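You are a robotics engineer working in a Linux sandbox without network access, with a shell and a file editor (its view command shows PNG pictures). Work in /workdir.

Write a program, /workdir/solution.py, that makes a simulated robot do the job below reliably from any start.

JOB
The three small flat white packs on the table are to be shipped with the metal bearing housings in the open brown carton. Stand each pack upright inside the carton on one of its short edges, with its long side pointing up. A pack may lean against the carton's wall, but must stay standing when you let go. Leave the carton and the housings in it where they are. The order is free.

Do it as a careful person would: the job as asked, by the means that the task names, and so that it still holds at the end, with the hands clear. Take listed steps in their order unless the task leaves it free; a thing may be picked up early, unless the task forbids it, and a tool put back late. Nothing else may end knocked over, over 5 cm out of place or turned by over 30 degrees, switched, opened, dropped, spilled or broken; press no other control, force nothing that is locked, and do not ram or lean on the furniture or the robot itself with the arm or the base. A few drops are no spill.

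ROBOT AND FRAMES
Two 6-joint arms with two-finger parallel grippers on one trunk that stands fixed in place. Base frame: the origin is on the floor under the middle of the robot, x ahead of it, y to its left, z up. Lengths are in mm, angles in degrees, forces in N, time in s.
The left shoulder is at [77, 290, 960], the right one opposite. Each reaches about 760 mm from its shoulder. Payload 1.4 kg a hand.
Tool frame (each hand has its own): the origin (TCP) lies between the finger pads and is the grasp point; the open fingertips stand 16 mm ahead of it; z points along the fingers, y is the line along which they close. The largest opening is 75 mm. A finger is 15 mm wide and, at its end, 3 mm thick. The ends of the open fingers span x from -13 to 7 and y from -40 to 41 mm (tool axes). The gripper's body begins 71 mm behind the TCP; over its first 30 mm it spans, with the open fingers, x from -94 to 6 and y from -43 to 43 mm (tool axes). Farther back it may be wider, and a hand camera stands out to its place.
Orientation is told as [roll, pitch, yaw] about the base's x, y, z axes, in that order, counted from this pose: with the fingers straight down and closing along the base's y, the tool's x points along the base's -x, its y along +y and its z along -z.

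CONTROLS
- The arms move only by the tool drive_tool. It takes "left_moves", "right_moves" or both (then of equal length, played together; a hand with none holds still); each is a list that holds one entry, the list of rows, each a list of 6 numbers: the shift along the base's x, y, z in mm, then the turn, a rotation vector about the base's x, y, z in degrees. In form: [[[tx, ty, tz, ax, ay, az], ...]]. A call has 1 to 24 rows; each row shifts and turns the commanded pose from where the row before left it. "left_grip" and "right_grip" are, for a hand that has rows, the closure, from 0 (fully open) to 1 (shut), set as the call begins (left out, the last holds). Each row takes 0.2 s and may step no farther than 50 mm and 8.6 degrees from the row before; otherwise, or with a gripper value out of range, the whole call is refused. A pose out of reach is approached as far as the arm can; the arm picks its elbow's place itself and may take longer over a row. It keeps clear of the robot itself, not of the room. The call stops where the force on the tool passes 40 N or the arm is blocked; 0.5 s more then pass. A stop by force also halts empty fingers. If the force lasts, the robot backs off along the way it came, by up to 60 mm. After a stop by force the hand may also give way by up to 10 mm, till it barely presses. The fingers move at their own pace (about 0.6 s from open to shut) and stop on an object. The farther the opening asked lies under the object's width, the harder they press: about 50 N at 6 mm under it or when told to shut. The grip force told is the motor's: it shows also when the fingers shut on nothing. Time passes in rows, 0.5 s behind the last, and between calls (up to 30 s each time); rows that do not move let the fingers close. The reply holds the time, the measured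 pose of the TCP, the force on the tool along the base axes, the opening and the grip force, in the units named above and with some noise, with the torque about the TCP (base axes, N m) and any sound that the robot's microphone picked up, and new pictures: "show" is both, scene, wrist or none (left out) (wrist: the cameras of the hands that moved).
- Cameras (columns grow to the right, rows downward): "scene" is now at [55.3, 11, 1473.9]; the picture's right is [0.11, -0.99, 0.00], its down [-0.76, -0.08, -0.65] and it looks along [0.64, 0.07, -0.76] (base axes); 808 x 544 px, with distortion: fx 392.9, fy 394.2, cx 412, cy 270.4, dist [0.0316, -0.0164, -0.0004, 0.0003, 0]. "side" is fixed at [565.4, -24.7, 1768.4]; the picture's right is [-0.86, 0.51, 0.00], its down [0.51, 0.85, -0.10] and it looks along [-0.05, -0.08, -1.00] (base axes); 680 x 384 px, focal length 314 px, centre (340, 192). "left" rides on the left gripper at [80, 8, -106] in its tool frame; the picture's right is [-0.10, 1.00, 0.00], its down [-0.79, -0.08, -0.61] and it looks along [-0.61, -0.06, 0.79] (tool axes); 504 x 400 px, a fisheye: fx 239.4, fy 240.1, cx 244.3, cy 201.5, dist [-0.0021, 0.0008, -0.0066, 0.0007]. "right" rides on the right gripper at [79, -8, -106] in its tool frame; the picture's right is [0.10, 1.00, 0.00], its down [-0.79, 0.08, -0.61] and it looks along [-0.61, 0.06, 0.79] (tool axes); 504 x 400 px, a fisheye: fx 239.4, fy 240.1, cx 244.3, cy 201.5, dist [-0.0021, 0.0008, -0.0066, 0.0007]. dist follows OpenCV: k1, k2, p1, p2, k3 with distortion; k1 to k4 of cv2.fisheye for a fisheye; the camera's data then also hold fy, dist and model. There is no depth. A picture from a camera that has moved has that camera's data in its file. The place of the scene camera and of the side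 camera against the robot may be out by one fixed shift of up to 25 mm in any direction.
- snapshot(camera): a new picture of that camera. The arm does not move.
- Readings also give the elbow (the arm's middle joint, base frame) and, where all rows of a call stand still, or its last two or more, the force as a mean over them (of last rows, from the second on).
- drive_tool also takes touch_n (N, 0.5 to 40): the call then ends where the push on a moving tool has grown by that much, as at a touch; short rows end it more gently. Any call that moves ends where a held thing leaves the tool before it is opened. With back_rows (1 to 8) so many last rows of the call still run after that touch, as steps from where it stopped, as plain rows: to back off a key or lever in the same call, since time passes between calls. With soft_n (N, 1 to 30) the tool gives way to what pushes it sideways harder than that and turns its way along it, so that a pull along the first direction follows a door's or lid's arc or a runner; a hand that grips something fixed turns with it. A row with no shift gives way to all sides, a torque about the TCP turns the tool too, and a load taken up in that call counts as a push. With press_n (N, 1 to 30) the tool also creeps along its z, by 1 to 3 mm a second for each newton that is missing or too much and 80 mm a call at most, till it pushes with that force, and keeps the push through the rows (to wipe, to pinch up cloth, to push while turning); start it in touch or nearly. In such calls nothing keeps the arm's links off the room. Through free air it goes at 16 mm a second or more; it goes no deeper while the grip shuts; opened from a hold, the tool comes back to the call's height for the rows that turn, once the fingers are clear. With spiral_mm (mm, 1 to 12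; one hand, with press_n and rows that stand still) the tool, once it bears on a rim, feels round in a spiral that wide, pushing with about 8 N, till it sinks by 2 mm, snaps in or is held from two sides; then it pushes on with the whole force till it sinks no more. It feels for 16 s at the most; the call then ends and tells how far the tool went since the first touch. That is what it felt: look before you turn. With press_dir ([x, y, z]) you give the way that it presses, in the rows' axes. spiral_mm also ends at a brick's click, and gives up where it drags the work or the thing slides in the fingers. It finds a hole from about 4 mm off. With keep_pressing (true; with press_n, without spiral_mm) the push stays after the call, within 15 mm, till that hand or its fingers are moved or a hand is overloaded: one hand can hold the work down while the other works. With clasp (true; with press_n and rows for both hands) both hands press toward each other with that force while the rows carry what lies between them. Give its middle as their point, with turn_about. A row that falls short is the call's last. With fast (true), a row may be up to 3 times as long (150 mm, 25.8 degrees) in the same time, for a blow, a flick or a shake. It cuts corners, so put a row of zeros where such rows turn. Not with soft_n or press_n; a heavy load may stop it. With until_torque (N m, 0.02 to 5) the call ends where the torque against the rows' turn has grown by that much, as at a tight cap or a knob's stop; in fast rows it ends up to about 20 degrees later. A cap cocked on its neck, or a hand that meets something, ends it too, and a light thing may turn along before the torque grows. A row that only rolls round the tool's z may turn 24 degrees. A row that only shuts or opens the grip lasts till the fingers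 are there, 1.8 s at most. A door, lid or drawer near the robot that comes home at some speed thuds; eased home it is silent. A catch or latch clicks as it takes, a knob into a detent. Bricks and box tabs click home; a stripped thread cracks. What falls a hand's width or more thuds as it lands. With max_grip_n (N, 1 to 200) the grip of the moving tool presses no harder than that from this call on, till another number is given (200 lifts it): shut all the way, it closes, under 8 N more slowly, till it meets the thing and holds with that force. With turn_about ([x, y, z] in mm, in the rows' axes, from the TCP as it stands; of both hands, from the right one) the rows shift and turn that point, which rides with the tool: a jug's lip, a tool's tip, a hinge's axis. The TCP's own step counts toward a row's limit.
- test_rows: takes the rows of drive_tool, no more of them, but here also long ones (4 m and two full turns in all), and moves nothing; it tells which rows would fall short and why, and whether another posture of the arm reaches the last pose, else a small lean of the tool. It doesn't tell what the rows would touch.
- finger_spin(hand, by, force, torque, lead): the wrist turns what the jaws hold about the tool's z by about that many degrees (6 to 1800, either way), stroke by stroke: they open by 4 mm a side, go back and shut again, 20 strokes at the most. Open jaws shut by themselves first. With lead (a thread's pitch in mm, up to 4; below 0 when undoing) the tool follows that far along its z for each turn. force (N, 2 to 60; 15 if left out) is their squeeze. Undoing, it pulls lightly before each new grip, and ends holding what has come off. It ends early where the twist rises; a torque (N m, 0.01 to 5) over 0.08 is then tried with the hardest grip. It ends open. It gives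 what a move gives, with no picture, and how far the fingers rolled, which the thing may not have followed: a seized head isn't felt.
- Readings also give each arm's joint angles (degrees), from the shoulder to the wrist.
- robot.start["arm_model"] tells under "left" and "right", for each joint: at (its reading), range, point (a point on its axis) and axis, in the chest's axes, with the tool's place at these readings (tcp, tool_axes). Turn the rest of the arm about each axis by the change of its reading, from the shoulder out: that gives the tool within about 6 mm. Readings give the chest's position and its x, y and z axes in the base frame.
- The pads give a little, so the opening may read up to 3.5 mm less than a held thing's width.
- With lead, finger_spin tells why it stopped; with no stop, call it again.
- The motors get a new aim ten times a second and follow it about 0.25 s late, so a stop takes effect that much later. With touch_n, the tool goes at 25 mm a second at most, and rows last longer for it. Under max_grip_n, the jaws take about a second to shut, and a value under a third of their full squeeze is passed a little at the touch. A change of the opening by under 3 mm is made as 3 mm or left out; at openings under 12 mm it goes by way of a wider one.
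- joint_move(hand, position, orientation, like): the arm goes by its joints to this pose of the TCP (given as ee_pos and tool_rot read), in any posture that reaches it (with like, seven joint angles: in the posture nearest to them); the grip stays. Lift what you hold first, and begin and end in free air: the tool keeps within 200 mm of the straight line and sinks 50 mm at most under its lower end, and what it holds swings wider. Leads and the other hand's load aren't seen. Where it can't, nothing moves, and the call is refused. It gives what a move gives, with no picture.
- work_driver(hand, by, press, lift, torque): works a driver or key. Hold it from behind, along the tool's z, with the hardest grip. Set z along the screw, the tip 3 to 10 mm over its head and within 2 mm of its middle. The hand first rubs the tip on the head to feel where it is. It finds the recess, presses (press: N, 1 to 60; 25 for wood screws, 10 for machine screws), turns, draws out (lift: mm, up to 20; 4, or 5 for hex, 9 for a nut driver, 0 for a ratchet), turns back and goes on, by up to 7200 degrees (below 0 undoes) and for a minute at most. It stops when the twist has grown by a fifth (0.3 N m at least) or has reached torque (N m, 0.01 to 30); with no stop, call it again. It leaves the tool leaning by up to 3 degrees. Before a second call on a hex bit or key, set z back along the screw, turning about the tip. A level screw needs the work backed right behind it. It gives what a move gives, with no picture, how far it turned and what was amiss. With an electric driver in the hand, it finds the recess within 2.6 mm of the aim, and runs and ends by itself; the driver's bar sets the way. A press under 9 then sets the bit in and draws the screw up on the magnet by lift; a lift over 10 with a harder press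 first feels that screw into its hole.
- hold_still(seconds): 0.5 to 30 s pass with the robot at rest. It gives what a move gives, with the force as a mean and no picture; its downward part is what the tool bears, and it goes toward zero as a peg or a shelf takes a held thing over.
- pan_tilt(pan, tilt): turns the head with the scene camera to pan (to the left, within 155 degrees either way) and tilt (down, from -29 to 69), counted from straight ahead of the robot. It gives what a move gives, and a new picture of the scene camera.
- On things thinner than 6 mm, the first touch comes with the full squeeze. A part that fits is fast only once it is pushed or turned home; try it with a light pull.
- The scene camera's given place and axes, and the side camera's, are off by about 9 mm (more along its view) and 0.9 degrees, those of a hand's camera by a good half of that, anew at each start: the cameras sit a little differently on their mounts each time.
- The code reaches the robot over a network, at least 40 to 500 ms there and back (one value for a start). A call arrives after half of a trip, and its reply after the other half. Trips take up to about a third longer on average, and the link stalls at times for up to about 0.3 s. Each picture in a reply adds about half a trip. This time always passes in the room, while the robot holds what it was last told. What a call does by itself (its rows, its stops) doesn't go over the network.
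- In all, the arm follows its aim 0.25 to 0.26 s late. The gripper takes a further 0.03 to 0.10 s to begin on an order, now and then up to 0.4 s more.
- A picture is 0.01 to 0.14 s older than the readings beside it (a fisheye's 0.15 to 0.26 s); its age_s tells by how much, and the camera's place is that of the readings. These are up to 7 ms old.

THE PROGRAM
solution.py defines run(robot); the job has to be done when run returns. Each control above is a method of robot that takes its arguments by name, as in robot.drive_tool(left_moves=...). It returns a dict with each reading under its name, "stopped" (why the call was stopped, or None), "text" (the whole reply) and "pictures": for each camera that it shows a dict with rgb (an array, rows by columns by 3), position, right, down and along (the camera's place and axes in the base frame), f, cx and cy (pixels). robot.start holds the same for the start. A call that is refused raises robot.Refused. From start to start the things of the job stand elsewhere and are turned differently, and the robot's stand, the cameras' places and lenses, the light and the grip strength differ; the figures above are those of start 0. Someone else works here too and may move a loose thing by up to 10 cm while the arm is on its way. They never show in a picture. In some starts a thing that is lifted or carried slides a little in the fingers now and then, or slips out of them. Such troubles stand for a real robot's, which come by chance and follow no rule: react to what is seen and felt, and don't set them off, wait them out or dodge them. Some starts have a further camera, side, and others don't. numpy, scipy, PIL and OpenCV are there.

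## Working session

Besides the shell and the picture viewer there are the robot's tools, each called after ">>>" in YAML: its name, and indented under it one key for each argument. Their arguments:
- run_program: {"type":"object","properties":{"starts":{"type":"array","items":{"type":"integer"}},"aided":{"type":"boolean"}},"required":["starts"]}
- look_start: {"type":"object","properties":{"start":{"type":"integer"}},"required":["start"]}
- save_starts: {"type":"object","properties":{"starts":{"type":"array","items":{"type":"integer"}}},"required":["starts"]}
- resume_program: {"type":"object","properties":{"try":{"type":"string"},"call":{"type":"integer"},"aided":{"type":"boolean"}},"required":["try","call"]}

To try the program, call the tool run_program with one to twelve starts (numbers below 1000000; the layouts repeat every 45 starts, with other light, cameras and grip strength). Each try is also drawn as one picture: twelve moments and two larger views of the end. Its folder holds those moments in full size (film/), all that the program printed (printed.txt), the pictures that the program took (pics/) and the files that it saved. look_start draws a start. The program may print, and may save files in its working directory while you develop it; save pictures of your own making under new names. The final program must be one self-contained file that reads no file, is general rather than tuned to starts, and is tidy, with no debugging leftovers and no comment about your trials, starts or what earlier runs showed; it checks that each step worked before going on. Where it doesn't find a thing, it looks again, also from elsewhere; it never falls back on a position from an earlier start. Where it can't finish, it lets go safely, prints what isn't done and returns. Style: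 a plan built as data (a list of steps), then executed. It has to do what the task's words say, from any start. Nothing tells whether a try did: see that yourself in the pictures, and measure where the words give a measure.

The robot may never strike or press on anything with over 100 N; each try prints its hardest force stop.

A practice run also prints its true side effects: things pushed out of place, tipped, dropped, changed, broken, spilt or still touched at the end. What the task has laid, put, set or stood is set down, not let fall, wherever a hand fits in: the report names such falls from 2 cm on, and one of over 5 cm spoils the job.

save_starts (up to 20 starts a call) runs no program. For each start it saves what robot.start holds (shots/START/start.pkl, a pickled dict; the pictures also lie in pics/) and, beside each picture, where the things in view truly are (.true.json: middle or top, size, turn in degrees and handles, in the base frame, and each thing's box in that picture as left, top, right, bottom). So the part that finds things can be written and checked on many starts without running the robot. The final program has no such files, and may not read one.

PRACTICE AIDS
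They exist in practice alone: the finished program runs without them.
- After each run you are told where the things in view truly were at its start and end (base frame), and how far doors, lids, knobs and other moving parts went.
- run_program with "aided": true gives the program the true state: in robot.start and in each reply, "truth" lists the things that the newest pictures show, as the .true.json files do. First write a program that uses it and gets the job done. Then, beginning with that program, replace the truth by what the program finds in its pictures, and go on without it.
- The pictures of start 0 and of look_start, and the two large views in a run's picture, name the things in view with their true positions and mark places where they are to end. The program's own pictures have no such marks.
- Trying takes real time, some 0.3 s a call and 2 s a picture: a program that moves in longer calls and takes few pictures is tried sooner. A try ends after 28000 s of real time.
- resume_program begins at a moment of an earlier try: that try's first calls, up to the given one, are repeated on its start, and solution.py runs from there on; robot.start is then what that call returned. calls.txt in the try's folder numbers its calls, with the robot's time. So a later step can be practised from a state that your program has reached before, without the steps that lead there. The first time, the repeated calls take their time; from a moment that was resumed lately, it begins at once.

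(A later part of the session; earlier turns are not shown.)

```bash
cd /workdir && cat lib/h_plan.py
```

```text
# ----------------------------------------------------------------------------- choosing the moves

FINGERTIP = shift([7, 0, 16])
TAKE, LET_GO = 66.0, 59.0                # the openings at which a pack is taken, and let go in the carton
CREEP = 4.0                              # how far a pack creeps out of the pads while it is turned between them
SWAY = 10.0                              # degrees by which a pack leans off the wall while its foot slides down it
OVER_RIM = RIM - FLOOR + 17
LEAST_TILT = 26.0                        # a pack that is gripped with less tilt cannot be turned upright at once
SPOTS = shift([(0, 0, 8), (20, 0, 8), (-20, 0, 8), (0, 12, 8), (0, -12, 8)])   # where a pack may be pressed on
ALL = np.s_[:]


def sift(options, arm, way, *needs):
    """Keeps the options whose way is in reach and meets each need: stages, opening, blocks, least and ample room.

    Ways cost more if they are tight, near the joints' limits, or near poses at which a step has failed."""
    way = np.array(way)
    spare = arm.reach(way).min(0)
    keep, cost = spare > 3.5, options.cost + np.maximum(14 - spare, 0) ** 2 / 16
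    for stages, opening, blocks, least, ample in needs:
        clear = room(way[stages][:, keep], opening, blocks).min(0)
        cost[keep] += 0.7 * np.maximum(ample - clear, 0)
        keep[keep] = clear > least
    near = keep & (way[..., 0, 3].min(0) < 400)
    keep[near] = room(way[:, near], 75, TRUNK).min(0) > 18
    options, way = options[keep], way[:, keep]
    options.cost = cost[keep]
    for pose in arm.setbacks:
        apart = np.maximum(distance(way, pose), distance(way @ arm.lens, pose @ arm.lens)).min(0)
        options.cost = options.cost + 8 * np.maximum(1 - apart / 80, 0)
    return options


def way_to(tool):
    """From hovering to a tool pose at the table."""
    return [shift(up * Z) @ tool @ shift(-back * Z) for up, back in ((50, 45), (18, 40), (10, 18), (0, 0))]


def grip_way(pack, o):
    """From hovering to the grip across the pack's width, near one end."""
    return way_to(pack @ turn(Z, o.end) @ shift(PINCH + CREEP * X) @ turn(X, o.lean) @ turn(Y, -o.tilt) @ DOWN @ inv(PAD))


def grips(options, arm, pack_of, blocks, tilts, leans=(0,)):
    """The options with a grip added. The more the tool is tilted, the less the pack has to swing later."""
    o = options.times(end=(0, 180), tilt=tilts, lean=leans)
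    o.cost = o.cost + np.where(o.tilt < LEAST_TILT, 24 - o.tilt / 6, ((44 - o.tilt) / 8) ** 2) + abs(o.lean) / 2
    way = grip_way(pack_of(o), o)
    return sift(o, arm, way + [shift(30 * Z) @ way[-1]], (np.s_[:1], 75, blocks, 12, 18), (np.s_[1:], TAKE, blocks, 5, 13))


def plan_grip(arm, pack, blocks):
    return grips(choices(), arm, lambda o: pack, blocks, np.arange(0, 49, 4), (-4, 0, 4)).cheapest()


def drag_way(arm, pack, move, o):
    """From hovering to the shut fingers' tips on the pack, along the move and up again."""
    tool = turn(Z, bearing(arm.hand, pack) + o.aside) @ turn(Y, -o.tilt) @ turn(Z, o.roll) @ DOWN
    return [put(tool, FINGERTIP, shift(share * move + up * Z) @ pack @ SPOTS[o.spot])
            for share, up in ((0, 45), (0, 0), (0.25, 0), (0.5, 0), (0.75, 0), (1, 0), (1, 45))]


def presses(arm, pack, blocks):
    """The ways in which an arm can set its fingertips on a pack: on their ends, or on the side of one."""
    o = choices(aside=range(-45, 46, 15), tilt=range(4, 71, 3), roll=range(-105, 106, 15), spot=range(len(SPOTS)))
    o.cost = (o.tilt / 20) ** 2 + abs(o.roll) / 60 + abs(o.aside) / 30 + 3 * (o.spot > 0)
    o = o[(o.tilt < 35) | (abs(o.roll) >= 75)]
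    o = sift(o, arm, drag_way(arm, pack, 0 * X, o)[:2], (np.s_[1:], 0, [TABLE_BLOCK], 12.5, 0), (ALL, 0, blocks, 5, 18))
    return o.cheapest_of(o.aside * 100 + o.tilt, 4)


def plan_drag(arm, pressers, pack, blocks, table):
    """A move that draws the pack to where the arm can grip it, and a way for an arm to press on it meanwhile."""
    def move_of(o):
        return place(turn(Z, o.toward) @ shift(vector(o.length, 0, 0)))

    o = choices(length=np.arange(20, 361, 20), toward=np.arange(0, 360, 15))
    o.cost = 7 + o.length / 30
    sweep = np.array([shift(share * move_of(o)) @ pack for share in np.linspace(0.1, 1, 10)])
    least = min(pack_room(pack, blocks), 14)
    o = o[(pack_room(sweep, blocks).min(0) > least - 1) & (table.margin(sweep[-1]) > min(table.margin(pack), 45) - 1)]
    o = grips(o, arm, lambda o: shift(move_of(o)) @ pack, blocks, (8, 28, 36, 44))
    starts = [(presser, presses(presser, pack, blocks)) for presser in pressers]
    for target in o.cheapest_of(o.length * 360 + o.toward).in_order()[:25]:
        for presser, press in starts:
            press = sift(press, presser, drag_way(presser, pack, move_of(target), press)[2:], (ALL, 0, blocks, 9, 14))
            if len(press):
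                return types.SimpleNamespace(cost=target.cost, move=move_of(target), grip=target, arm=presser,
                                             press=press.cheapest())
    return None


def plan_handover(giver, taker, blocks, table):
    """A place on the table at which one arm can lay a pack down and an arm can grip it well."""
    def pack_of(o):
        return on_table(o.x, o.y, o.yaw, PACK[2] / 2)

    o = choices(x=np.arange(280, 700, 30), y=np.arange(-600, 601, 30), yaw=np.arange(0, 360, 15))
    o = o[table.margin(pack_of(o)) > 60]
    o = o[pack_room(pack_of(o), blocks) > 25]
    way = lay_way(giver.held, pack_of(o))
    o = sift(o, giver, way + way_to(way[-1])[:2], (ALL, 75, blocks, 16, 0))
    o.cost = o.cost + np.maximum(100 - table.margin(pack_of(o)), 0) / 20
    best = grips(o, taker, pack_of, blocks, (28, 36, 44)).cheapest()
    return best and types.SimpleNamespace(cost=best.cost, pack=pack_of(best))


def lay_way(held, pack):
    """From hovering to laying a held pack at a pose. One that hangs steeply is drawn over the table till it is flat,
    and one that is held by its thickness is leaned over so far that it settles flat."""
    if abs(held[1, 2]) > 0.5:
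        pack = pack @ shift(17 * Z) @ turn(X, 55)
    rest = min(swing_of(held) - 42, 0)
    tool = pack @ inv(swung(held, rest))
    way = [put(tool, swung(held, share * rest) @ HEEL, pack @ shift([-0.6 * (1 - share) * rest, 0, sunk * rest]) @ HEEL)
           for share, sunk in ((0, 0), (0.25, 0.12), (0.5, 0.08), (0.75, 0.04), (1, 0))]
    return [shift(35 * Z) @ way[0]] + way


def pivot_way(carton, held, swing, o):
    """Leads the pack's foot against the outside of a wall, till the pack has turned to `swing` between the pads.

    The foot is pressed on early and rises all the while, so that the wall's friction helps to turn the pack."""
    frame = wall_frame(carton, o.wall, o.along) @ shift([-WALL, 0, RIM - FLOOR]) @ turn(X, o.tip)
    way = []
    for share, clear, depth in ((0, 28, 20), (0, 10, 42), (0, -8, 44), (0.25, -12, 40), (0.5, -10, 35), (0.75, -6, 30),
                                (1, -4, 25), (1, 14, 20), (1, 22, -20)):
        tilt = o.tilt + share ** 2 * (o.extra - swing - o.tilt)
        part = swung(held, share * (swing_of(held) - swing)) @ TOE
        way.append(put(frame @ turn(Y, -tilt) @ DOWN, part, frame @ shift([-clear, 0, -depth])))
    return way


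def plan_pivot(arm, carton, held, swing, blocks, table):
    o = choices(wall=range(4), along=np.arange(-72, 73, 24), tip=np.arange(-48, 49, 12), tilt=np.arange(-24, 61, 8),
                extra=(0, 12, 24))
    rise = swing_of(held) + o.tilt
    o.cost = (np.maximum(rise - 40, 0) / 8) ** 2 + (o.tip / 24) ** 2 + o.extra / 10 + abs(o.along) / 72
    o = o[((o.wall % 2 == 1) | (abs(o.along) < 30)) & (rise < 78) & (rise >= o.extra) & (o.extra - swing < 62)]
    o = o[arm.reach(pivot_way(carton, held, swing, o)[-1]) > 3.5]
    way = pivot_way(carton, held, swing, o)
    o.cost = o.cost + abs(arm.angles(way[0])[..., 5]) / 60 + np.clip(80 - table.margin(way[0] @ held), 0, 80) / 16
    others = blocks + [TABLE_BLOCK]
    o = sift(o, arm, way, (np.s_[::2], 50, [carton_block(carton)], 7, 0), (np.s_[::4], 50, others, 16, 22))
    return o[pack_room(np.array(pivot_way(carton, held, swing, o))[:2] @ held, others).min(0) > 12].cheapest()


def slot_swing(o):
    """The swing at which the pack ends leaning off the wall by `rest` while the tool leans toward it by `lean`."""
    return -o.lean - o.rest


def slot_pose(arm, carton, o, held, off, up, sway=0):
    """The tool, with the pack's heel `off` from the wall and its lowest corner `up` over the floor."""
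    up = np.maximum(up, o.drop)
    frame, tip, rise = wall_frame(carton, o.wall, o.along), np.radians(o.tip), up - o.drop
    arch = turn(leaning_axis(arm.hand, frame), o.arch * rise / (OVER_RIM - o.drop))
    tool = arch @ frame @ turn(X, o.tip) @ turn(Y, sway - o.lean) @ DOWN
    side = -PACK[1] / 2 * np.sign(tip) * (1 - np.cos(tip)) - o.slope * rise * np.tan(tip)
    return put(tool, held @ HEEL, frame @ shift(vector(off, side, up + PACK[1] / 2 * abs(np.sin(tip)))))


def slot_way(arm, carton, o, held):
    """Over the rim, down with the foot along the wall into the gap beside the housings, upright, to the floor, out.

    The way out starts straight up, so that a pack which was held on a corner settles back on its edge."""
    sway = np.maximum(SWAY - o.rest, 0)
    off = np.maximum(5.5 - o.rest / 4 - o.drop / 4, 0)
    stages = ((o.inward, OVER_RIM, sway), (0.7 * o.inward, 100, sway), (0.4 * o.inward, 75, sway), (3, 52, sway),
              (o.drop / 9 - 4, 34, sway), (o.drop / 12 - 3, 9, sway), (off, 9, 0), (off, 0, 0))
    way = [slot_pose(arm, carton, o, held, *stage) for stage in stages]
    frame = wall_frame(carton, o.wall, o.along)
    return way + [frame @ shift(vector(-22 * np.tan(np.radians(o.lean)), o.tip / 4, 22)) @ inv(frame) @ way[-1]]


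def walls_of(carton):
    return [Block(carton_middle(carton), CARTON / 2 + [20, 20, 0], 0.0, WALL + 20)]


def find_slots(arm, carton, press):
    """For each place along the walls, the gentlest way for the arm to stand a pack there."""
    def way_of(o):
        return np.array(slot_way(arm, carton, o, held_at(slot_swing(o))))

    walls = walls_of(carton)
    o = choices(wall=range(4), along=np.arange(-72, 73, 6), tip=np.arange(-30, 31, 6), lean=np.arange(-4, 37, 2),
                rest=(3, 7, 11, 16, 21), drop=(0, 9, 16, 26, 35))
    o.cost = (o.tip / 10) ** 2 + ((o.lean - 6) / 12) ** 2 + ((o.rest - 3) / 4) ** 2 + (o.drop / 7) ** 2
    o.cost = o.cost + (abs(o.tip) > 26) * (4 + o.drop / 2)
    o = o[((o.wall % 2 == 1) | (abs(o.along) < 40)) & (slot_swing(o) < 0)].times(arch=(0,), slope=(0,), inward=(0,))
    o = o[arm.reach(slot_pose(arm, carton, o, held_at(slot_swing(o)), 0, o.drop)) > 3.5]
    o = o.cheapest_of(o.wall * 1000 + o.along, 800)
    o = sift(o, arm, way_of(o)[5:], (np.s_[2:3], LET_GO, walls, 2, 0), (np.s_[:1], 50, walls, 0, 0),
             (np.s_[2:], LET_GO, press + [TABLE_BLOCK], 8, 18))
    o = o.cheapest_of(o.wall * 1000 + o.along, 20).times(arch=(0, 10, 20, 30, 40), slope=(0, 0.5, 1), inward=(14, 28))
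    o.cost = o.cost + o.arch / 40 + o.inward / 100
    o = o[arm.reach(way_of(o)).min(0) > 3.5]
    o = o.cheapest_of(o.wall * 1000 + o.along, 60)
    way = way_of(o)
    clear = np.minimum(room(way[:5], 50, walls + press).min(0) + 2, pack_room(way[:3] @ held_at(slot_swing(o)), walls).min(0))
    o.cost = o.cost + np.maximum(10 - clear, 0) / 4 + 3 * np.maximum(4 - clear, 0)
    o = o[clear > 2]
    return o.cheapest_of(o.wall * 1000 + o.along).times(hand=(arm.hand,))


def slot_gap(slots, housings):
    """The width of the free floor along the wall at each slot, as far as the housings have been seen."""
    width = np.full(len(slots), 20.0)
    frames = inv(wall_frame(np.eye(4), slots.wall, slots.along))
    for x, y in housings:
        corners = carry(frames, box_corners(HOUSING / 2) + [x, y, 0])
        beside = (corners[..., 1].min(-1) < PACK[1] / 2 + 2) & (corners[..., 1].max(-1) > -PACK[1] / 2 - 2)
        width = np.where(beside, np.minimum(width, corners[..., 0].min(-1)), width)
    return width


def slots_fit(arms, carton, slots, packs):
    """Which slots stay open beside each of the standing packs."""
    held = held_at(slot_swing(slots))
    ways = np.array([slot_way(arms[hand], carton, slots, held) for hand in SIDE])
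    way = np.where((slots.hand == "left")[:, None, None], *ways)
    carried = np.concatenate([way[[3, 7]] @ held, [standing_pose(carton, slots)]])
    return np.array([(room(way[7], LET_GO, [pack_block(pack)]) > 7) & (room(way[3], 50, [pack_block(pack)]) > 7)
                     & (pack_room(carried, [pack_block(pack)]).min(0) > 8) for pack in packs], bool).reshape(len(packs), len(slots))


def assign(slots, fits, orders):
    """The best of the orders, with a slot for each of its packs.

    An order lists, for each pack, what it costs either hand to get hold of it."""
    best = (np.inf, None, [])
    for name, costs in orders.items():
        picks = np.ix_(*[np.arange(len(slots))] * len(costs))
        total = sum((slots.cost + (1.2 - 0.1 * n) * np.where(slots.hand == "left", *cost))[i]
                    for n, (cost, i) in enumerate(zip(costs, picks)))
        total = total + sum(300.0 * ~fits[i, j] for i, j in itertools.combinations(picks, 2))
        if total.size and total.min() < best[0]:
            best = (total.min(), name, [slots[[i]].cheapest() for i in np.unravel_index(total.argmin(), total.shape)])
    return best[1:]


def fishing_grip(o):
    """A grip across the width or, on edge, the thickness of a pack, in a frame whose y runs between the gripped faces."""
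    grip = shift(vector(o.along, 0, np.where(o.face % 180, PACK[1] / 2 - 8, 3))) @ turn(Z, o.twist)
    return grip @ turn(X, o.lean) @ turn(Y, -o.tilt) @ DOWN @ inv(PAD)


def fishing_way(arm, pack, top, o):
    """From a height down to a grip on a pack that lies anyhow."""
    grip = pack @ turn(X, o.face) @ turn(Z, o.end) @ fishing_grip(o)
    up = unit(Z - grip[..., 2:3, 1] * grip[..., :3, 1])
    axis, rise = leaning_axis(arm.hand, pack), (top - pack[2, 3]) * Z
    return [put(turn(axis, share ** 2 * o.arch) @ grip, PAD, shift(share * rise + 22 * up) @ grip @ PAD)
            for share in np.linspace(1, 0, 7)] + [grip]


def plan_fishing(arm, pack, top, blocks, walls):
    """The best grip on a pack that lies anyhow. Fingers that come down askew turn the pack as they close."""
    o = choices(face=(0, 90, 180, 270), end=(0, 180), tilt=np.arange(-16, 129, 8), lean=(-14, 0, 14),
                twist=(-24, -12, 0, 12, 24), along=(-23, -11, 0, 11), arch=(0,))
    steep = -fishing_way(arm, pack, top, o)[-1][:, 2, 2]
    o.cost = 8 * (1 - steep) + abs(o.lean) / 6 + (o.twist / 10) ** 2 + abs(o.tilt - 30) / 60
    o = o[(steep > 0.6) & ((o.tilt <= 48) | (o.face % 180 == 0) & (o.along < -20))]
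    o = o[arm.reach(fishing_way(arm, pack, top, o)[-1]) > 3.5]
    plans = []
    for opening, extra, fitting in ((72, 0, o), (64, 2, o[(o.face % 180 == 0) & (o.twist == 0)]),
                                    (34, 2, o[(o.face % 180 > 0) & (abs(o.twist) < 20)])):
        grip = fishing_way(arm, pack, top, fitting)[-1]
        some = fitting[np.minimum(room(grip, opening, blocks), room(grip, 0.6 * opening, blocks)) > -2].times(arch=(0, 20, 40))
        some.cost = some.cost + extra + some.arch / 30
        some = sift(some, arm, fishing_way(arm, pack, top, some), (np.s_[-1:], opening, blocks, -2, 6),
                    (np.s_[:-1], opening, blocks, -2, 6)).times(opening=(opening,))
        way = np.array(fishing_way(arm, pack, top, some))
        plans += some[pack_room(way[:5] @ inv(way[-1]) @ pack, walls).min(0) > min(pack_room(pack, walls), 0) - 2].in_order()[:1]
    return min(plans, key=lambda plan: plan.cost, default=None)


def nudge_way(pack, move, top, o):
    """Sets the shut fingers' tips on a pack's upper side and draws it along."""
    upper = abs(pack[2, :3]).argmax()
    crown = place(pack) + pack[:3, upper] * np.sign(pack[2, upper]) * PACK[upper] / 2
    crown = crown + np.multiply.outer(o.ahead, unit(move)) + np.multiply.outer(o.aside, np.cross(Z, unit(move)))
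    tool, high = turn(Z, o.yaw) @ turn(Y, -o.tilt) @ turn(X, o.lean) @ DOWN, top - pack[2, 3] - 15
    return [put(tool, shift(16 * Z), shift(crown + share * move + up * Z))
            for share, up in ((0.4, high), (0.25, 0.7 * high), (0.1, 0.4 * high), (0, 10), (0, 0), (1, 0), (1, 25),
                              (0.7, 0.7 * high), (0.4, high))]


def plan_nudge(arm, pack, move, top, blocks):
    """A way to draw a flat pack along, or to tip one over that is on edge; that one is best taken from behind."""
    ahead = (0, 8, 16) if lies_flat(pack) else (-6, -2, 2, 6)
    o = choices(yaw=np.arange(0, 360, 15), tilt=np.arange(-8, 45, 4), lean=np.arange(-30, 31, 10), ahead=ahead,
                aside=(-15, 0, 15))
    o.cost = (o.tilt / 20) ** 2 + (o.lean / 20) ** 2 + (o.ahead - ahead[0]) / 2 + abs(o.aside) / 5
    o = o[arm.reach(nudge_way(pack, move, top, o)[4]) > 3.5]
    return sift(o, arm, nudge_way(pack, move, top, o), (ALL, 0, blocks, -2, 2)).cheapest()


def lies_flat(pack):
    return abs(pack[2, 2]) > 0.75


def plan_view(arm, carton, points, blocks, away_from=(), facing=Z):
    """A tool pose well above the things from which the camera sees most of the points, from near."""
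    middle = shift([*np.mean(points, axis=0)[:2], TABLE])
    o = choices(out=np.arange(-210, 91, 30), aside=(-100, -50, 0, 50, 100), up=(250, 290, 330, 370),
                tilt=range(0, 49, 12), lean=(-16, 0, 16), roll=(-90, -45, 0, 45, 90))
    frame = middle @ turn(Z, bearing(arm.hand, middle))
    o.tool = put(frame @ turn(Y, -o.tilt) @ turn(X, o.lean) @ turn(Z, o.roll) @ DOWN, arm.mount(),
                 frame @ shift(vector(o.out, o.aside, o.up)))
    o.cost = o.up / 100 + abs(o.roll) / 180 + abs(o.lean) / 32 + np.hypot(o.out, o.aside) / 200
    o = o[o.tool[:, 2, 3] > RIM + 45]
    o = sift(o, arm, [o.tool], (ALL, 75, blocks, 45, 0))
    if arm.held is not None:
        o = o[pack_room(o.tool @ arm.held, blocks) > 35]
    if not len(o):
        raise Trouble(f"the {arm.hand} hand's camera cannot get near enough")
    cameras = o.tool @ arm.mount()
    sight = unit(np.mean(points, axis=0) - place(cameras))
    o.cost = o.cost - 20 * shows(arm.view, cameras, carton, points).mean(-1) - 10 * np.minimum(-sight @ facing, 0.4)
    o.cost = o.cost + 20 * np.maximum(0.85 - (sight * cameras[:, :3, 2]).sum(-1), 0)
    for pose in away_from:
        o.cost = o.cost + np.maximum(70 - distance(o.tool, pose), 0) / 5
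    return o.cheapest().tool


def lifted(arm, pose, asides):
    """Joint angles for a pose and for poses above it, with the arm more or less drawn in and swung aside."""
    o = choices(aside=asides, up=(0, 22, 50, 90, 140, 200), back=(0, -45, 50, 110))
    poses = shift(carry(turn(Z, bearing(arm.hand, pose)), vector(-o.back, o.aside, o.up))) @ pose
    return np.vstack([arm.angles(pose), np.clip(arm.angles(poses[1:]), LIMITS[0] + 12, LIMITS[1] - 12)])


def plan_travel(arm, goal, blocks, table):
    """Poses on the way to a goal in free air.

    The arm lifts at either end, as far as it takes to keep well clear, and carries a pack low over the table if it can."""
    def leg(a, b):
        way = tool_pose(arm.hand, np.linspace(a, b, 2 + int(abs(b - a).max() / 2.5)))
        clear = np.minimum(room(way, arm.opening, blocks), room(way, arm.opening, TRUNK) + 6)
        astray = 0
        if arm.held is not None:
            packs = way @ arm.held
            clear = np.minimum(clear, 1.5 * pack_room(packs, blocks))
            astray = np.mean(3 * (table.margin(packs) < 40) + np.maximum(packs[:, 2, 3] - RIM - 60, 0) / 40)
        tightness = np.maximum(36 - np.minimum(clear[1:], clear[:-1]), 0) ** 3 / 400
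        return abs(b - a).max() * (1 + astray + tightness.mean()), clear.min()

    for asides in ((0,), (0, -60, 60, -140, 140)):
        firsts, lasts = lifted(arm, arm.tool(), asides), lifted(arm, goal, asides)
        ups, downs = [leg(firsts[0], q) for q in firsts], [leg(q, lasts[0]) for q in lasts]
        least = min(14, ups[0][1] - 3, downs[0][1] - 3)
        pairs = itertools.product(*([i for i, (_, clear) in enumerate(legs) if clear > least] for legs in (ups, downs)))
        best, way = np.inf, None
        for ends, i, j in sorted((ups[i][0] + downs[j][0], i, j) for i, j in pairs)[:1500]:
            if ends + abs(firsts[i] - lasts[j]).max() < best:
                cost, clear = leg(firsts[i], lasts[j])
                if ends + cost < best and clear > least:
                    best, way = ends + cost, [tool_pose(arm.hand, q) for q, n in ((firsts[i], i), (lasts[j], j)) if n]
        if way is not None:
            return way + [goal]
    arm.fail("has no clear way", goal)
```

```bash
cd /workdir && sed -n 1,300p lib/i_job.py
```

```text
# ----------------------------------------------------------------------------- the steps of the job

PACKS = 3
IN_HAND, STRAY = PACKS, PACKS + 1        # the numbers of a pack that is held, and of one that has fallen badly
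SLACK_GRIP, LIGHT_GRIP, FIRM_GRIP = 2.0, 5.0, 9.0   # N; in the slack one a pack turns easily between the pads
HOME = {hand: shift([260, 450 * side, 1000]) @ DOWN for hand, side in SIDE.items()}


class Job:
    """What is known of the table, and the steps that work on it. A step raises Trouble unless it has worked."""

    def __init__(self, robot):
        self.belief = Belief()
        self.head = Head(robot, self.belief)
        self.arms = {hand: Arm(robot, hand, self.belief) for hand in SIDE}
        self.lying = {}                  # poses of the packs on the table, by number
        self.standing = []               # the slots in which packs have been stood
        self.stray = None                # the pose of a pack that neither lies flat on the table nor stands
        self.leads = []                  # the last places at which a pack was lost, each with the arm that lost it
        self.sightings = []              # views of the place that is being searched, each with the carton's pose
        self.tries_left = collections.Counter(searching=3, fishing=12)
        self.housings = []
        self.mistakes = []               # what looked like a pack from afar, and not from near
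        self.vain_moves = []             # ways in which the stray pack could not be drawn
        self.rolls = []
        self.table = None
        self.press = []                  # blocks that cover the press at the back of the table

    @property
    def carton(self):
        return carton_pose(self.belief)

    def loose_things(self, *but):
        packs = [pack_block(pack) for number, pack in self.lying.items() if number not in but]
        packs += [] if self.stray is None or STRAY in but else [pack_block(self.stray)]
        return packs + [Block(on_table(*middle, 0, 24), 24 * Z, radius) for middle, radius in self.rolls]

    def beside_carton(self, *but):
        return self.loose_things(*but) + self.press

    def blocks(self, *but):
        return self.beside_carton(*but) + ([] if self.table is None else [carton_block(self.carton)])

    def loaded(self):
        """The arm that holds a pack, if any."""
        return next((arm for arm in self.arms.values() if arm.held is not None), None)

    def upright(self):
        return sum(slot.checked for slot in self.standing)

    def hide_carton(self, view):
        view.hide(carry(carton_middle(self.carton), filled(box_corners(CARTON / 2))), 2)

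    # ---- moving about

    def travel(self, arm, goal):
        for _ in range(2):
            arm.way_out = []
            arm.swing(*plan_travel(arm, goal, self.blocks() + [TABLE_BLOCK], self.table))
            if distance(arm.tool(), goal) < 20:
                arm.settle(goal, within=6)
                return
            arm.anchor()
        arm.fail("did not get where it should", goal)

    def back_out(self, arm):
        way, arm.way_out = arm.way_out, []
        if way:
            arm.glide(*way)

    def park(self, arm):
        self.back_out(arm)
        if arm.held is None and distance(arm.tool(), HOME[arm.hand]) > 60:
            self.travel(arm, HOME[arm.hand])

    def make_way(self, arm):
        self.park(self.arms[OTHER[arm.hand]])

    # ---- looking

    def missing(self):
        """How many packs are neither standing, nor held, nor surely seen on the table."""
        known = [slot for slot in self.standing if slot.found] + [p for p in self.lying.values() if not self.doubts(p)]
        return PACKS - len(known) - bool(self.loaded()) - (self.stray is not None)

    def keep_likeliest(self, cards):
        self.lying = {}
        self.lying = dict(enumerate(sorted(cards, key=self.doubts)[:max(self.missing(), 0)]))

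    def note_packs(self, view):
        """Adds the packs that a picture shows on the table."""
        self.hide_carton(view)
        cards = list(self.lying.values())
        for card in find_cards(view):
            if within_reach(place(card)) and all(distance(card, other) > 45 for other in cards):
                cards.append(card)
        self.keep_likeliest(cards)

    def survey(self):
        """Finds the carton, the packs and what else is on the table, with the head turned several ways if need be."""
        for arm in self.arms.values():
            self.park(arm)
        if self.loaded():
            self.belief.loosen("carton", [30, 30, 8])
            self.measure_carton(self.loaded(), 110)
            return
        self.lying, view = {}, None
        for gaze in ((), (0, 55), (-25, 52), (25, 52), (0, 42)):
            picture = self.head.look(*gaze)
            if self.place_carton(picture):
                view = picture
                self.note_packs(view)
                if not self.missing():
                    break
        if view is None:
            raise Trouble("the carton is not to be seen")
        self.rolls = find_rolls(view)
        if not self.standing:
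            self.table = Table(view, self.footprints())
            self.press = press_blocks(self.table.front @ shift(PRESS_BACK * X))

    def footprints(self):
        blocks = self.loose_things() + [carton_block(self.carton)]
        return np.vstack([carry(block.pose, box_corners(block.half + block.rounding / 2)) for block in blocks])

    def search_lost(self):
        """Notes where a pack was lost, and looks into the carton at once if it was over that."""
        self.stray = None
        for arm in self.arms.values():
            self.back_out(arm)
            if arm.lost is not None:
                self.leads, arm.lost = [(arm, arm.lost), *self.leads[:2]], None
                if in_carton(self.carton, self.leads[0][1]) and not self.loaded():
                    self.search_at(*self.leads[0])

    def search(self):
        """Looks with the hands' cameras for the packs that the head has not seen, first where one was lost."""
        def wanted():
            return self.missing() > 0 and not self.loaded() and self.stray is None

        arms = sorted(self.arms.values(), key=lambda arm: -SIDE[arm.hand] * self.carton[1, 3])
        places = [(arm, place(self.carton) + [x, y * SIDE[arm.hand], 0])
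                  for x, y in ((0, 0), (-170, 90), (0, 210), (150, 90)) for arm in arms]
        doubted = [(self.arms["left" if pack[1, 3] > 0 else "right"], place(pack))
                   for pack in self.lying.values() if self.doubts(pack)]
        for arm, middle in self.leads[:1] + doubted + self.leads[1:] + places:
            if wanted():
                with contextlib.suppress(Trouble):
                    self.search_at(arm, middle)
        self.tries_left["searching"] -= wanted()

    def search_at(self, arm, middle):
        """Looks for one more pack, however it lies, in the carton or about a place on the table.

        The longer the search has been in vain, the fainter a likeness is taken up."""
        self.make_way(arm)
        arm.open_to(75)
        self.sightings, tried, least = [], [], 1.6 + 0.6 * self.tries_left["searching"]
        if in_carton(self.carton, middle):
            middle = place(self.carton)
            areas = [(carry(wall_frame(self.carton, wall, 0), vector(*np.mgrid[8:50:20, -1:1.1:0.25].reshape(2, -1), 40)
                            * [1, 90 if wall % 2 else 55, 1]), wall_frame(self.carton, wall, 0)[:3, 0]) for wall in range(4)]
        else:
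            areas = [(vector(*np.mgrid[-90:91:30, -90:91:30].reshape(2, -1), TABLE + 20) + middle * (X + Y), Z)] * 2
        for points, facing in areas:
            self.look_into_carton(arm, points, tried, facing)
            tried.append(arm.tool())
        pack, score = self.best_stray(middle, 120)
        if score < least - 1.6:
            return
        self.sightings, tried = self.sightings[-1:], []
        inward = np.sign(pack[:3, 2] @ (place(self.carton) - place(pack))) * pack[:3, 2]
        for facing in (Z, inward, -inward):
            self.look_into_carton(arm, carry(pack, box_corners(PACK / 2)), tried, facing)
            tried.append(arm.tool())
        pack, score = self.best_stray(place(pack), 25)
        if score > least:
            self.note_stray(arm, pack)

    def best_stray(self, middle, span):
        """The likeliest pose for a further pack within `span` of a place, in the views taken, and its score."""
        views = [copy.copy(view) for view, _ in self.sightings]
        for view, (_, carton) in zip(views, self.sightings):
            view.pose = self.carton @ inv(carton) @ view.pose
        known = [standing_pose(self.carton, slot, slot.out) for slot in self.standing if slot.found]
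        known += [pack for pack in self.lying.values() if not self.doubts(pack)]
        poses = resting_poses(self.carton, middle, span)
        if not in_carton(self.carton, middle):
            clear = np.min([gap(poses, [0 * X], block)[:, 0] for block in self.blocks(*self.lying, STRAY)], axis=0)
            poses = poses[(clear > 5) & (self.table.margin(poses) > -30)]
        if not len(poses):
            raise Trouble("no pack can lie there")
        return find_stray(views, self.carton, self.housing_places(), known, poses)

    def housing_places(self):
        return self.housings if len(self.housings) else [(x, y) for x in (-62, 0, 62) for y in (-28, 28)]

    def note_stray(self, arm, pack):
        inside = in_carton(self.carton, place(pack))
        stands = inside and as_standing(self.carton, pack)
        cards = [card for card in self.lying.values() if distance(card, pack) > 45]
        if inside:
            self.standing = [slot for slot in self.standing if slot.found]
        if stands:
            wall, along, out = stands
            self.standing.append(types.SimpleNamespace(hand=arm.hand, wall=wall, along=along, out=out, found=True,
                                                       checked=False))
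        elif not inside and abs(pack[2, 2]) > 0.96:
            cards.append(on_table(*place(pack)[:2], heading(pack), PACK[2] / 2))
            self.mistakes = [card for card in self.mistakes if distance(card, pack) > 45]
        else:
            self.lying, self.stray, arm.lost = dict(enumerate(cards)), pack, place(pack)
            return
        self.keep_likeliest(cards)

    def doubts(self, card):
        """How many reasons there are to think that a white patch is no pack."""
        return sum(distance(card, other) < 35 for other in self.mistakes) + (distance(card, self.carton) > 450)

    def place_carton(self, view):
        if "carton" in self.belief.slots and see_carton(self.head, view):
            return True
        carton = find_carton(view)
        if carton is None:
            return False
        known = heading(self.carton) if "carton" in self.belief.slots else 0.0
        self.belief.start("carton", [*place(carton)[:2], known + (heading(carton) - known + 90) % 180 - 90], [30, 30, 5])
        see_carton(self.head, view, 14)
        return True

    def measure_carton(self, arm, radius):
        """Measures the carton from two places, and returns the poses from which it has looked."""
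        outline = carry(carton_middle(self.carton), filled(box_corners(CARTON / 2)[1::2], 3))
        seen, tried = 0, []
        while seen < 2 and len(tried) < 5:
            blocks = [carton_block(shift(25 * Z) @ self.carton), *self.press]
            tried.append(plan_view(arm, self.carton, outline, blocks, tried))
            self.travel(arm, tried[-1])
            seen += see_carton(arm, arm.look(), 25 if seen else radius) > 0
        if not seen:
            raise Trouble(f"the {arm.hand} hand's camera does not find the carton")
        return tried

    def orient(self, arm):
        """Learns from the carton how far the arm is from its readings, and where the housings lie."""
        if arm.oriented:
            return
        self.make_way(arm)
        arm.knows_tips = see_fingertips(arm)
        tried = self.measure_carton(arm, 70)
        arm.oriented = True
        floor = carry(self.carton, vector(*np.mgrid[-95:96:19, -55:56:22].reshape(2, -1), PLATE))
        if not len(self.housings):
            self.housings = find_housings(self.look_into_carton(arm, floor, tried), self.carton)

    def look_into_carton(self, arm, points, away_from=(), facing=Z):
        self.travel(arm, plan_view(arm, self.carton, points, self.blocks(), away_from, facing))
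        return self.add_sighting(arm)

    def add_sighting(self, arm):
        view = arm.look()
        self.sight_carton(arm, view)
        self.sightings.append((view, self.carton))
        return view

    def sight_carton(self, arm, view):
        """Measures the carton, searching farther and farther for it, and tells whether it is seen."""
        if see_carton(arm, view) or see_carton(arm, view, 20):
            return True
        self.belief.loosen("carton", [15, 15, 4])
        return see_carton(arm, view, 50) > 0

    def mistake(self, arm, number, how, pose=None):
        """Ends a step on a pack that does not seem to lie as it was thought to."""
        self.mistakes.append(self.lying[number])
        arm.fail(how, pose)

    def sight_pack(self, arm, number, radius):
        """Measures a lying pack from the hand's camera; it has to be within `radius` of where it is expected."""
        view = arm.look()
        self.hide_carton(view)
        if not see_pack(arm, view, radius):
            self.mistake(arm, number, "does not see the pack where it was")
        self.lying[number] = pack_pose(self.belief)
        return self.lying[number]

    def approach(self, arm, number, hover):
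        """Goes to a pose over a pack, and measures the pack and, if need be, the fingertips."""
        self.travel(arm, hover)
        self.belief.start("pack", [*place(self.lying[number])[:2], heading(self.lying[number])], [12, 12, 6])
        pack = self.sight_pack(arm, number, 110)
        arm.knows_tips = arm.knows_tips or see_fingertips(arm)
        return pack

    def sight_held(self, arm):
        """Measures the carton and, if it hangs in view, the pack in the fingers."""
        view = arm.look()
        if swing_of(arm.held) < 20:
```

```bash
cd /workdir && sed -n 301,545p lib/i_job.py; cat lib/j_run.py
```

```text
            held = see_held(arm, view)
            arm.held = arm.held if held is None else held
            arm.loose = held is None or place(inv(held) @ PAD)[0] < 3 - PACK[0] / 2
            if arm.loose:
                raise Trouble("the pack does not hang in the fingers as it should")
        if not self.sight_carton(arm, view):
            arm.fail("does not see the carton where it was")

    def line_up(self, arm, pose_of):
        """Goes to a pose that depends on where the carton and the held pack are, and measures both from there."""
        for _ in range(3):
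            self.travel(arm, pose_of())
            self.sight_held(arm)
            if distance(arm.tool(), pose_of()) < 12:
                return
        arm.fail("cannot line up with the carton")

    def check(self, slot):
        """Makes sure that a pack stands upright in its slot, from up to three places."""
        arm, slot.found, slot.checked = self.arms[slot.hand], False, False
        arm.lost, self.sightings, tried = place(self.carton), [], []
        self.make_way(arm)
        arm.open_to(75)
        arm.look()
        for _ in range(3):
            pack = standing_pose(self.carton, slot)
            view = self.look_into_carton(arm, carry(pack, box_corners([15, 30, 8]) + [-20, 0, 0]), tried, pack[:3, 2])
            tried.append(arm.tool())
            seen = see_standing(view, self.carton, slot)
            if seen:
                break
        else:
            pack, score = self.best_stray(place(pack), 25)
            seen = score > 2.5 and as_standing(self.carton, pack)
        if not seen:
            raise Trouble("no pack is seen standing where it was put")
        slot.wall, slot.along, slot.out = seen
        slot.found, slot.checked, arm.lost = True, True, None

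    # ---- handling

    def drag(self, taker, number):
        """Draws a pack over the table to where an arm can grip it."""
        plan = plan_drag(taker, self.pressers(taker), self.lying[number], self.blocks(number), self.table)
        if not plan:
            raise Trouble("there is no way to draw the pack nearer")
        arm = plan.arm
        self.make_way(arm)
        arm.open_to(75)
        goal = place(self.lying[number]) + plan.move
        expected = self.lying[number]
        pack = self.approach(arm, number, drag_way(arm, expected, plan.move, plan.press)[0])
        if distance(pack, expected) > 30:
            raise Trouble("the pack has been moved")
        arm.open_to(0)
        way = drag_way(arm, pack, goal - place(pack), plan.press)
        arm.way_out = [way[0]]
        for up in (22, 3):
            arm.glide(shift(up * Z) @ way[1])
            arm.settle(shift(up * Z) @ way[1], 2)
        depth = np.clip(0.6 * plan.press.tilt - 2, 12, 27)
        pressing = shift(-depth * (Z + 0.6 * way[1][:3, 2] * [1, 1, 0])) @ way[1:-1]
        arm.glide(pressing[0], pace=0.1)
        arm.way_out = [way[-1]]
        arm.glide(*pressing[1:], pace=0.14)
        self.lying[number] = shift(goal - place(pack)) @ pack
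        self.back_out(arm)
        arm.open_to(75)
        self.belief.start("pack", [*place(self.lying[number])[:2], heading(pack)], [12, 12, 6])
        self.sight_pack(arm, number, 45)

    def pressers(self, taker):
        return taker, self.arms[OTHER[taker.hand]]

    def grip(self, arm, number):
        """Takes a pack across its width, near one end, and lifts it."""
        self.make_way(arm)
        arm.open_to(75)
        for attempt in range(4):
            plan = plan_grip(arm, self.lying[number], self.blocks(number))
            if not plan:
                self.mistake(arm, number, "has no way to grip the pack")
            hover = grip_way(self.lying[number], plan)[0]
            if attempt and row_share(step_between(arm.tool(), hover)) < 1.0:
                break
            self.approach(arm, number, hover)
        arm.way_out = [hover]
        arm.open_to(TAKE)
        for stage in (1, 2):
            pose = grip_way(self.lying[number], plan)[stage]
            arm.glide(pose)
            arm.settle(pose, 3)
            self.sight_pack(arm, number, 20)
        pack = self.lying[number]
        pose = grip_way(pack, plan)[-1]
        arm.glide(shift(1.5 * Z) @ pose, pace=0.25)
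        if arm.settle(pose) > 5:
            self.mistake(arm, number, "does not get down to the pack", pose)
        arm.squeeze = LIGHT_GRIP
        arm.drive([], rest=8, grip=1)
        if not arm.grips(np.eye(4)):
            arm.open_to(TAKE)
            self.mistake(arm, number, "missed the pack")
        held = inv(arm.tool()) @ pack @ turn(Z, plan.end)
        arm.held, arm.squeeze = put(held_at(swing_of(held)), np.eye(4), shift(place(held) * [1, 0, 1])), FIRM_GRIP
        arm.loose = False
        del self.lying[number]
        arm.way_out = [shift(30 * Z) @ pose]
        self.back_out(arm)

    def lay_down(self, arm, taker, number):
        """Lays the held pack on the table where an arm can grip it well."""
        plan = plan_handover(arm, taker, self.blocks(), self.table)
        if not plan:
            raise Trouble("there is no place to lay the pack down")
        way = lay_way(arm.held, plan.pack)
        self.travel(arm, way[0])
        arm.way_out, arm.squeeze = way[:1], SLACK_GRIP
        arm.glide(*way[1:], pace=0.25)
        if arm.settle(way[-1], 2) > 10 and place(arm.tool())[2] - place(way[-1])[2] > 18:
            arm.fail("cannot get the pack down to the table")
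        arm.open_to(75)
        self.lying[number] = plan.pack
        arm.way_out = way_to(way[-1])[2::-1]
        self.back_out(arm)

    def pivot(self, arm, swing):
        """Turns the held pack between the pads, against the carton's outside, till it hangs as the slot needs."""
        for aim in (swing - 4, swing - 10, swing - 14, None):
            if swing_of(arm.held) < swing + 3:
                return
            if aim is None:
                arm.fail("cannot turn the pack between its pads")
            plan = plan_pivot(arm, self.carton, arm.held, aim, self.beside_carton(), self.table)
            if not plan:
                raise Trouble("there is no place to turn the pack upright")
            self.line_up(arm, lambda: pivot_way(self.carton, arm.held, aim, plan)[-1])
            way = pivot_way(self.carton, arm.held, aim, plan)
            self.travel(arm, way[0])
            arm.way_out, arm.squeeze = way[-2:], SLACK_GRIP
            for poses in (way[1:3], way[3:5], way[5:7]):
                arm.glide(*poses, pace=0.4)
                arm.settle(poses[-1], 3)
            arm.held, arm.squeeze = swung(arm.held, swing_of(arm.held) - aim), FIRM_GRIP
            self.back_out(arm)
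            self.sight_held(arm)

    def lower(self, arm, slot):
        """Lets the pack down along the wall into the gap beside the housings, and lets go once it is down."""
        self.line_up(arm, lambda: slot_way(arm, self.carton, slot, arm.held)[0])
        if swing_of(arm.held) > slot_swing(slot) + 5:
            raise Trouble("the pack has turned in the fingers")
        way = slot_way(arm, self.carton, slot, arm.held)
        arm.settle(way[0], 3)
        arm.way_out = way[2::-1]
        arm.glide(*way[1:4], pace=0.4)
        if arm.settle(way[3], 2) > 12 or place(arm.tool())[2] - place(way[3])[2] > 7:
            arm.fail("is held up on its way into the carton")
        see_carton(arm, arm.look())
        arm.held, arm.squeeze = swung(arm.held, min(swing_of(arm.held) - slot_swing(slot), 0)), LIGHT_GRIP
        way = slot_way(arm, self.carton, slot, arm.held)
        arm.way_out = way[3::-1]
        for pose, tries, leeway in zip(way[4:8], (2, 2, 2, 1), (6, 6, 6, 10)):
            arm.glide(pose, pace=0.2)
            arm.settle(pose, 1.5, tries)
            if place(arm.tool())[2] - place(pose)[2] > leeway:
                arm.fail("cannot get the pack down to the carton's floor")
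        arm.open_to(LET_GO)
        slot.out, slot.found, slot.checked = 4.0, True, False
        self.standing.append(slot)
        arm.way_out = [way[1], way[0]]
        arm.glide(way[8], pace=0.15)
        self.back_out(arm)

    def walls_at(self, pack):
        return walls_of(self.carton) if in_carton(self.carton, place(pack)) else [carton_block(self.carton)]

    def around_stray(self):
        """The height at which a stray pack is in free air, and what a hand has to keep off below that."""
        blocks = self.beside_carton(STRAY) + [TABLE_BLOCK] + self.walls_at(self.stray)
        if not in_carton(self.carton, place(self.stray)):
            return self.stray[2, 3] + 75, blocks
        standing = [pack_block(pack) for pack in self.standing_poses()]
        return RIM + 30, blocks + standing + housing_blocks(self.carton, self.housing_places())

    def fishing_plan(self, arm, move=0 * X):
        """How an arm can grip the stray pack, once that has been drawn along by `move`."""
        top, blocks = self.around_stray()
        plan = plan_fishing(arm, shift(move) @ self.stray, top, blocks, self.walls_at(self.stray))
        if plan:
            plan.way = fishing_way(arm, self.stray, top, plan)
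        return plan

    def fish(self, arm):
        """Grips a stray pack and lifts it clear."""
        self.make_way(arm)
        arm.open_to(75)
        self.travel(arm, self.fishing_plan(arm).way[0])
        self.add_sighting(arm)
        self.stray = self.best_stray(place(self.stray), 6)[0]
        plan = self.fishing_plan(arm)
        if not plan:
            arm.fail("has no way to grip the fallen pack")
        self.travel(arm, plan.way[0])
        arm.open_to(plan.opening)
        for start, end in ((0, 3), (3, 6), (6, 7)):
            arm.way_out = plan.way[start::-1]
            arm.glide(*plan.way[start + 1:end + 1], pace=0.25)
            if arm.settle(plan.way[end], 1.5) > 7:
                arm.fail("does not get down to the fallen pack", plan.way[end])
        arm.squeeze = FIRM_GRIP
        arm.drive([], rest=8, grip=1)
        plan.twist = plan.lean = 0
        held = inv(fishing_grip(plan)) @ turn(X, plan.face % 180)
        if not arm.grips(held):
            arm.open_to(plan.opening)
            arm.fail("missed the fallen pack")
        self.stray, arm.lost, arm.held, arm.loose = None, None, held, True
        self.keep_likeliest(list(self.lying.values()))
        self.back_out(arm)

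    def nudge(self, arm, way):
        """Draws a stray pack that cannot be gripped into the open."""
        self.make_way(arm)
        self.travel(arm, way[0])
        arm.open_to(0)
        arm.way_out = way[2::-1]
        arm.glide(*way[1:4], pace=0.3)
        if arm.settle(way[3], 2) > 8:
            arm.fail("does not get down to the fallen pack", way[3])
        arm.way_out = way[6:]
        arm.glide(*shift(-14 * Z) @ way[4:6], pace=0.1)
        self.back_out(arm)
        middle, self.stray = place(self.stray), None
        self.search_at(arm, middle)
        stuck = self.stray is not None and distance(self.stray, shift(middle)) < 8
        self.vain_moves = self.vain_moves + [unit(place(way[5]) - place(way[4]))] if stuck else []

    def confirm_slot(self, slot):
        if not slots_fit(self.arms, self.carton, choices(**{name: [value] for name, value in vars(slot).items()
                                                             if name != "cost"}), self.standing_poses()).all():
            raise Trouble("a pack stands too near the place that was meant for the next one")

    def standing_poses(self):
        return [standing_pose(self.carton, slot, slot.out) for slot in self.standing]


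# ----------------------------------------------------------------------------- the plan

Step = collections.namedtuple("Step", "what action arguments")
HANDOVER, NO_WAY = 22.0, 100.0           # costs
ROUNDS = 20


def grip_step(job, arm, number):
    return Step(f"grip the pack with the {arm.hand} hand", job.grip, (arm, number))


def handover_steps(job, giver, taker, number):
    return [Step(f"lay the pack down for the {taker.hand} hand", job.lay_down, (giver, taker, number)),
            grip_step(job, taker, number)]


def check_step(job, slot):
    return Step("check that the pack stands", job.check, (slot,))


def routes(job, number, gone):
    """For each hand, what it costs to get a pack well into it once the packs `gone` are away, and the steps."""
    if number == IN_HAND:
        arm = job.loaded()
        found = {hand: (HANDOVER, handover_steps(job, arm, taker, number)) for hand, taker in job.arms.items()}
        if not arm.loose and (swing_of(arm.held) < 0
                              or plan_pivot(arm, job.carton, arm.held, -20, job.beside_carton(), job.table)):
            found[arm.hand] = (0.0, [])
        return found
    found, pack, blocks = {hand: [] for hand in SIDE}, job.lying[number], job.blocks(number, *gone)
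    for hand, arm in job.arms.items():
        grip, steps = plan_grip(arm, pack, blocks), [grip_step(job, arm, number)]
        cost = grip.cost if grip else NO_WAY
        drag = cost > 9 and plan_drag(arm, job.pressers(arm), pack, blocks, job.table)
        if drag and drag.cost < cost:
            cost, grip, steps = drag.cost, drag.grip, [Step("draw the pack nearer", job.drag, (arm, number))] + steps
        for taker in job.arms.values():
            if taker is arm and grip and grip.tilt >= LEAST_TILT:
                found[hand].append((cost, steps))
            else:
                found[taker.hand].append((cost + HANDOVER * (taker is not arm),
                                          steps + handover_steps(job, arm, taker, number)))
    return {hand: min(ways, key=lambda way: way[0]) for hand, ways in found.items()}


def open_slots(job):
    """The places at which either hand can still stand a pack; tight ones cost more."""
    left, right = (vars(find_slots(arm, job.carton, job.press)) for arm in job.arms.values())
    slots = Choices(**{name: np.concatenate([left[name], right[name]]) for name in left})
    slots.cost = slots.cost + (20 - slot_gap(slots, job.housings)) ** 2 + 2 * (slots.wall % 2 == 0)
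    packs = job.standing_poses() + ([] if job.stray is None else [job.stray])
    return slots[slots_fit(job.arms, job.carton, slots, packs).all(0)]


def plan_looking(job):
    survey = Step("survey the table", job.survey, ())
    orient = [Step(f"orient the {hand} arm", job.orient, (arm,)) for hand, arm in job.arms.items() if not arm.oriented]
    return [Step("look for a pack that was lost over the carton", job.search_lost, ()), survey, *orient,
            *([survey] if orient else []), Step("look for hidden packs", job.search, ())]


def stray_moves(job):
    """Moves that may bring the stray pack to where it can be gripped, the most promising first.

    A pack that leans on a housing with its foot in the gap is not drawn farther that way, as it would wedge."""
    def cost_after(move):
        plans = [job.fishing_plan(arm, move) for arm in job.arms.values()]
        return (min((plan.cost for plan in plans if plan), default=NO_WAY) + np.linalg.norm(move) / 15
                + NO_WAY * sum(vain @ unit(move) > 0.8 for vain in job.vain_moves)
                + distance(shift(move) @ pack, job.carton) / (20 if in_carton(job.carton, place(pack)) else -20))

    pack, flat = job.stray, lies_flat(job.stray)
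    first, lean = unit(pack[:3, 0 if flat else 2] * (X + Y)), -pack[:3, 2] * pack[2, 2] * (pack[2, 3] < TABLE + 34)
    moves = [length * carry(turn(Z, angle), [first])[0]
             for angle, length in (itertools.product(range(0, 360, 45), (28, 55)) if flat else zip(range(0, 360, 90), [28] * 4))]
    walls = job.walls_at(pack)
    return sorted((move for move in moves if lean @ unit(move) < 0.25
                   and pack_room(shift(np.outer((0.3, 0.6, 1), move)) @ pack, walls).min() > min(pack_room(pack, walls), 0) - 3),
                  key=cost_after)[:4]


def righting_moves(job):
    """Moves that tip the stray pack upright, or far enough to settle so, if it leans off a wall with its foot there."""
    leaning = in_carton(job.carton, place(job.stray)) and as_standing(job.carton, job.stray, 40)
    if not leaning or job.vain_moves:
        return []
    wall, _, out = leaning
    return [(left - out) * wall_frame(job.carton, wall, 0)[:3, 0] for left in (-3, 3, 7, 10) if out > left + 3]


def nudge_steps(job, what, moves):
    """The step for the first of the moves that a hand can make with the stray pack."""
    top, blocks = job.around_stray()
    for move in moves:
        nudges = [(plan, arm) for arm in job.arms.values() if (plan := plan_nudge(arm, job.stray, move, top, blocks))]
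        if nudges:
            plan, arm = min(nudges, key=lambda nudge: nudge[0].cost)
            return [Step(what, job.nudge, (arm, nudge_way(job.stray, move, top, plan)))]
    return []


def plan_recovery(job):
    """The step that rights a pack which has fallen badly, picks it up, or draws it to where it can be picked up."""
    if job.stray is None or job.loaded() or job.tries_left["fishing"] <= 0:
        return []
    job.tries_left["fishing"] -= 1
    righting = nudge_steps(job, "tip the leaning pack upright", righting_moves(job))
    if righting:
        return righting
    grips = [(plan.cost, hand) for hand, arm in job.arms.items() if (plan := job.fishing_plan(arm))]
    fishing = [Step("pick up the fallen pack", job.fish, (job.arms[hand],)) for _, hand in sorted(grips)[:1]]
    if grips and min(grips)[0] < HANDOVER:
        return fishing
    return nudge_steps(job, "draw the fallen pack into the open", stray_moves(job)) or fishing


def plan_packing(job):
    """The steps that stand the packs which are left, in the order and at the places that are easiest."""
    first = (IN_HAND,) if job.loaded() else ()
    if not first and not job.lying:
        return [check_step(job, slot) for slot in job.standing]
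    route = functools.cache(lambda number, gone: routes(job, number, gone))
    orders = {order: [route(number, frozenset(order[:n])) for n, number in enumerate(order)]
              for order in (first + rest for rest in itertools.permutations(job.lying))}
    slots = open_slots(job)
    order, slots = assign(slots, slots_fit(job.arms, job.carton, slots, standing_pose(job.carton, slots)),
                          {order: [[way[hand][0] for hand in SIDE] for way in ways] for order, ways in orders.items()})
    if not order:
        raise Trouble("there is no place left in the carton that a hand can reach")
    plan = []
    for way, slot in zip(orders[order], slots):
        arm = job.arms[slot.hand]
        plan += [Step("confirm that the next place is free", job.confirm_slot, (slot,)), *way[slot.hand][1],
                 Step("turn the pack upright", job.pivot, (arm, slot_swing(slot))),
                 Step("stand the pack in the carton", job.lower, (arm, slot)), check_step(job, slot)]
    return plan + [check_step(job, slot) for slot in job.standing + slots[:-1]]


def plan_closing(job):
    """Lays down a pack that is still held, and takes both hands clear."""
    arm = job.loaded()
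    plan = [Step("back out", job.back_out, (arm,)), Step("lay the pack down", job.lay_down, (arm, arm, IN_HAND))]
    return (plan if arm else []) + [Step(f"park the {hand} arm", job.park, (arm,)) for hand, arm in job.arms.items()]


def execute(plan):
    for step in plan:
        print(step.what)
        step.action(*step.arguments)


def attempt(job, *planners):
    """Makes and executes the plans in turn, and tells whether all their steps have worked."""
    try:
        for planner in planners:
            execute(planner(job))
    except (Trouble, ValueError, IndexError, cv2.error) as trouble:
        print("trouble:", trouble)
        return False
    return True


def run(robot):
    job = Job(robot)
    for _ in range(ROUNDS):
        worked = attempt(job, plan_looking, *[plan_recovery] * 3, plan_packing)
        if worked and (job.upright() >= PACKS or min(job.tries_left.values()) <= 0):
            break
    for _ in range(3):
        if attempt(job, plan_closing):
            break
    if job.upright() < PACKS:
        print(f"not done: {PACKS - job.upright()} of the {PACKS} packs could not be seen standing upright in the carton")
```

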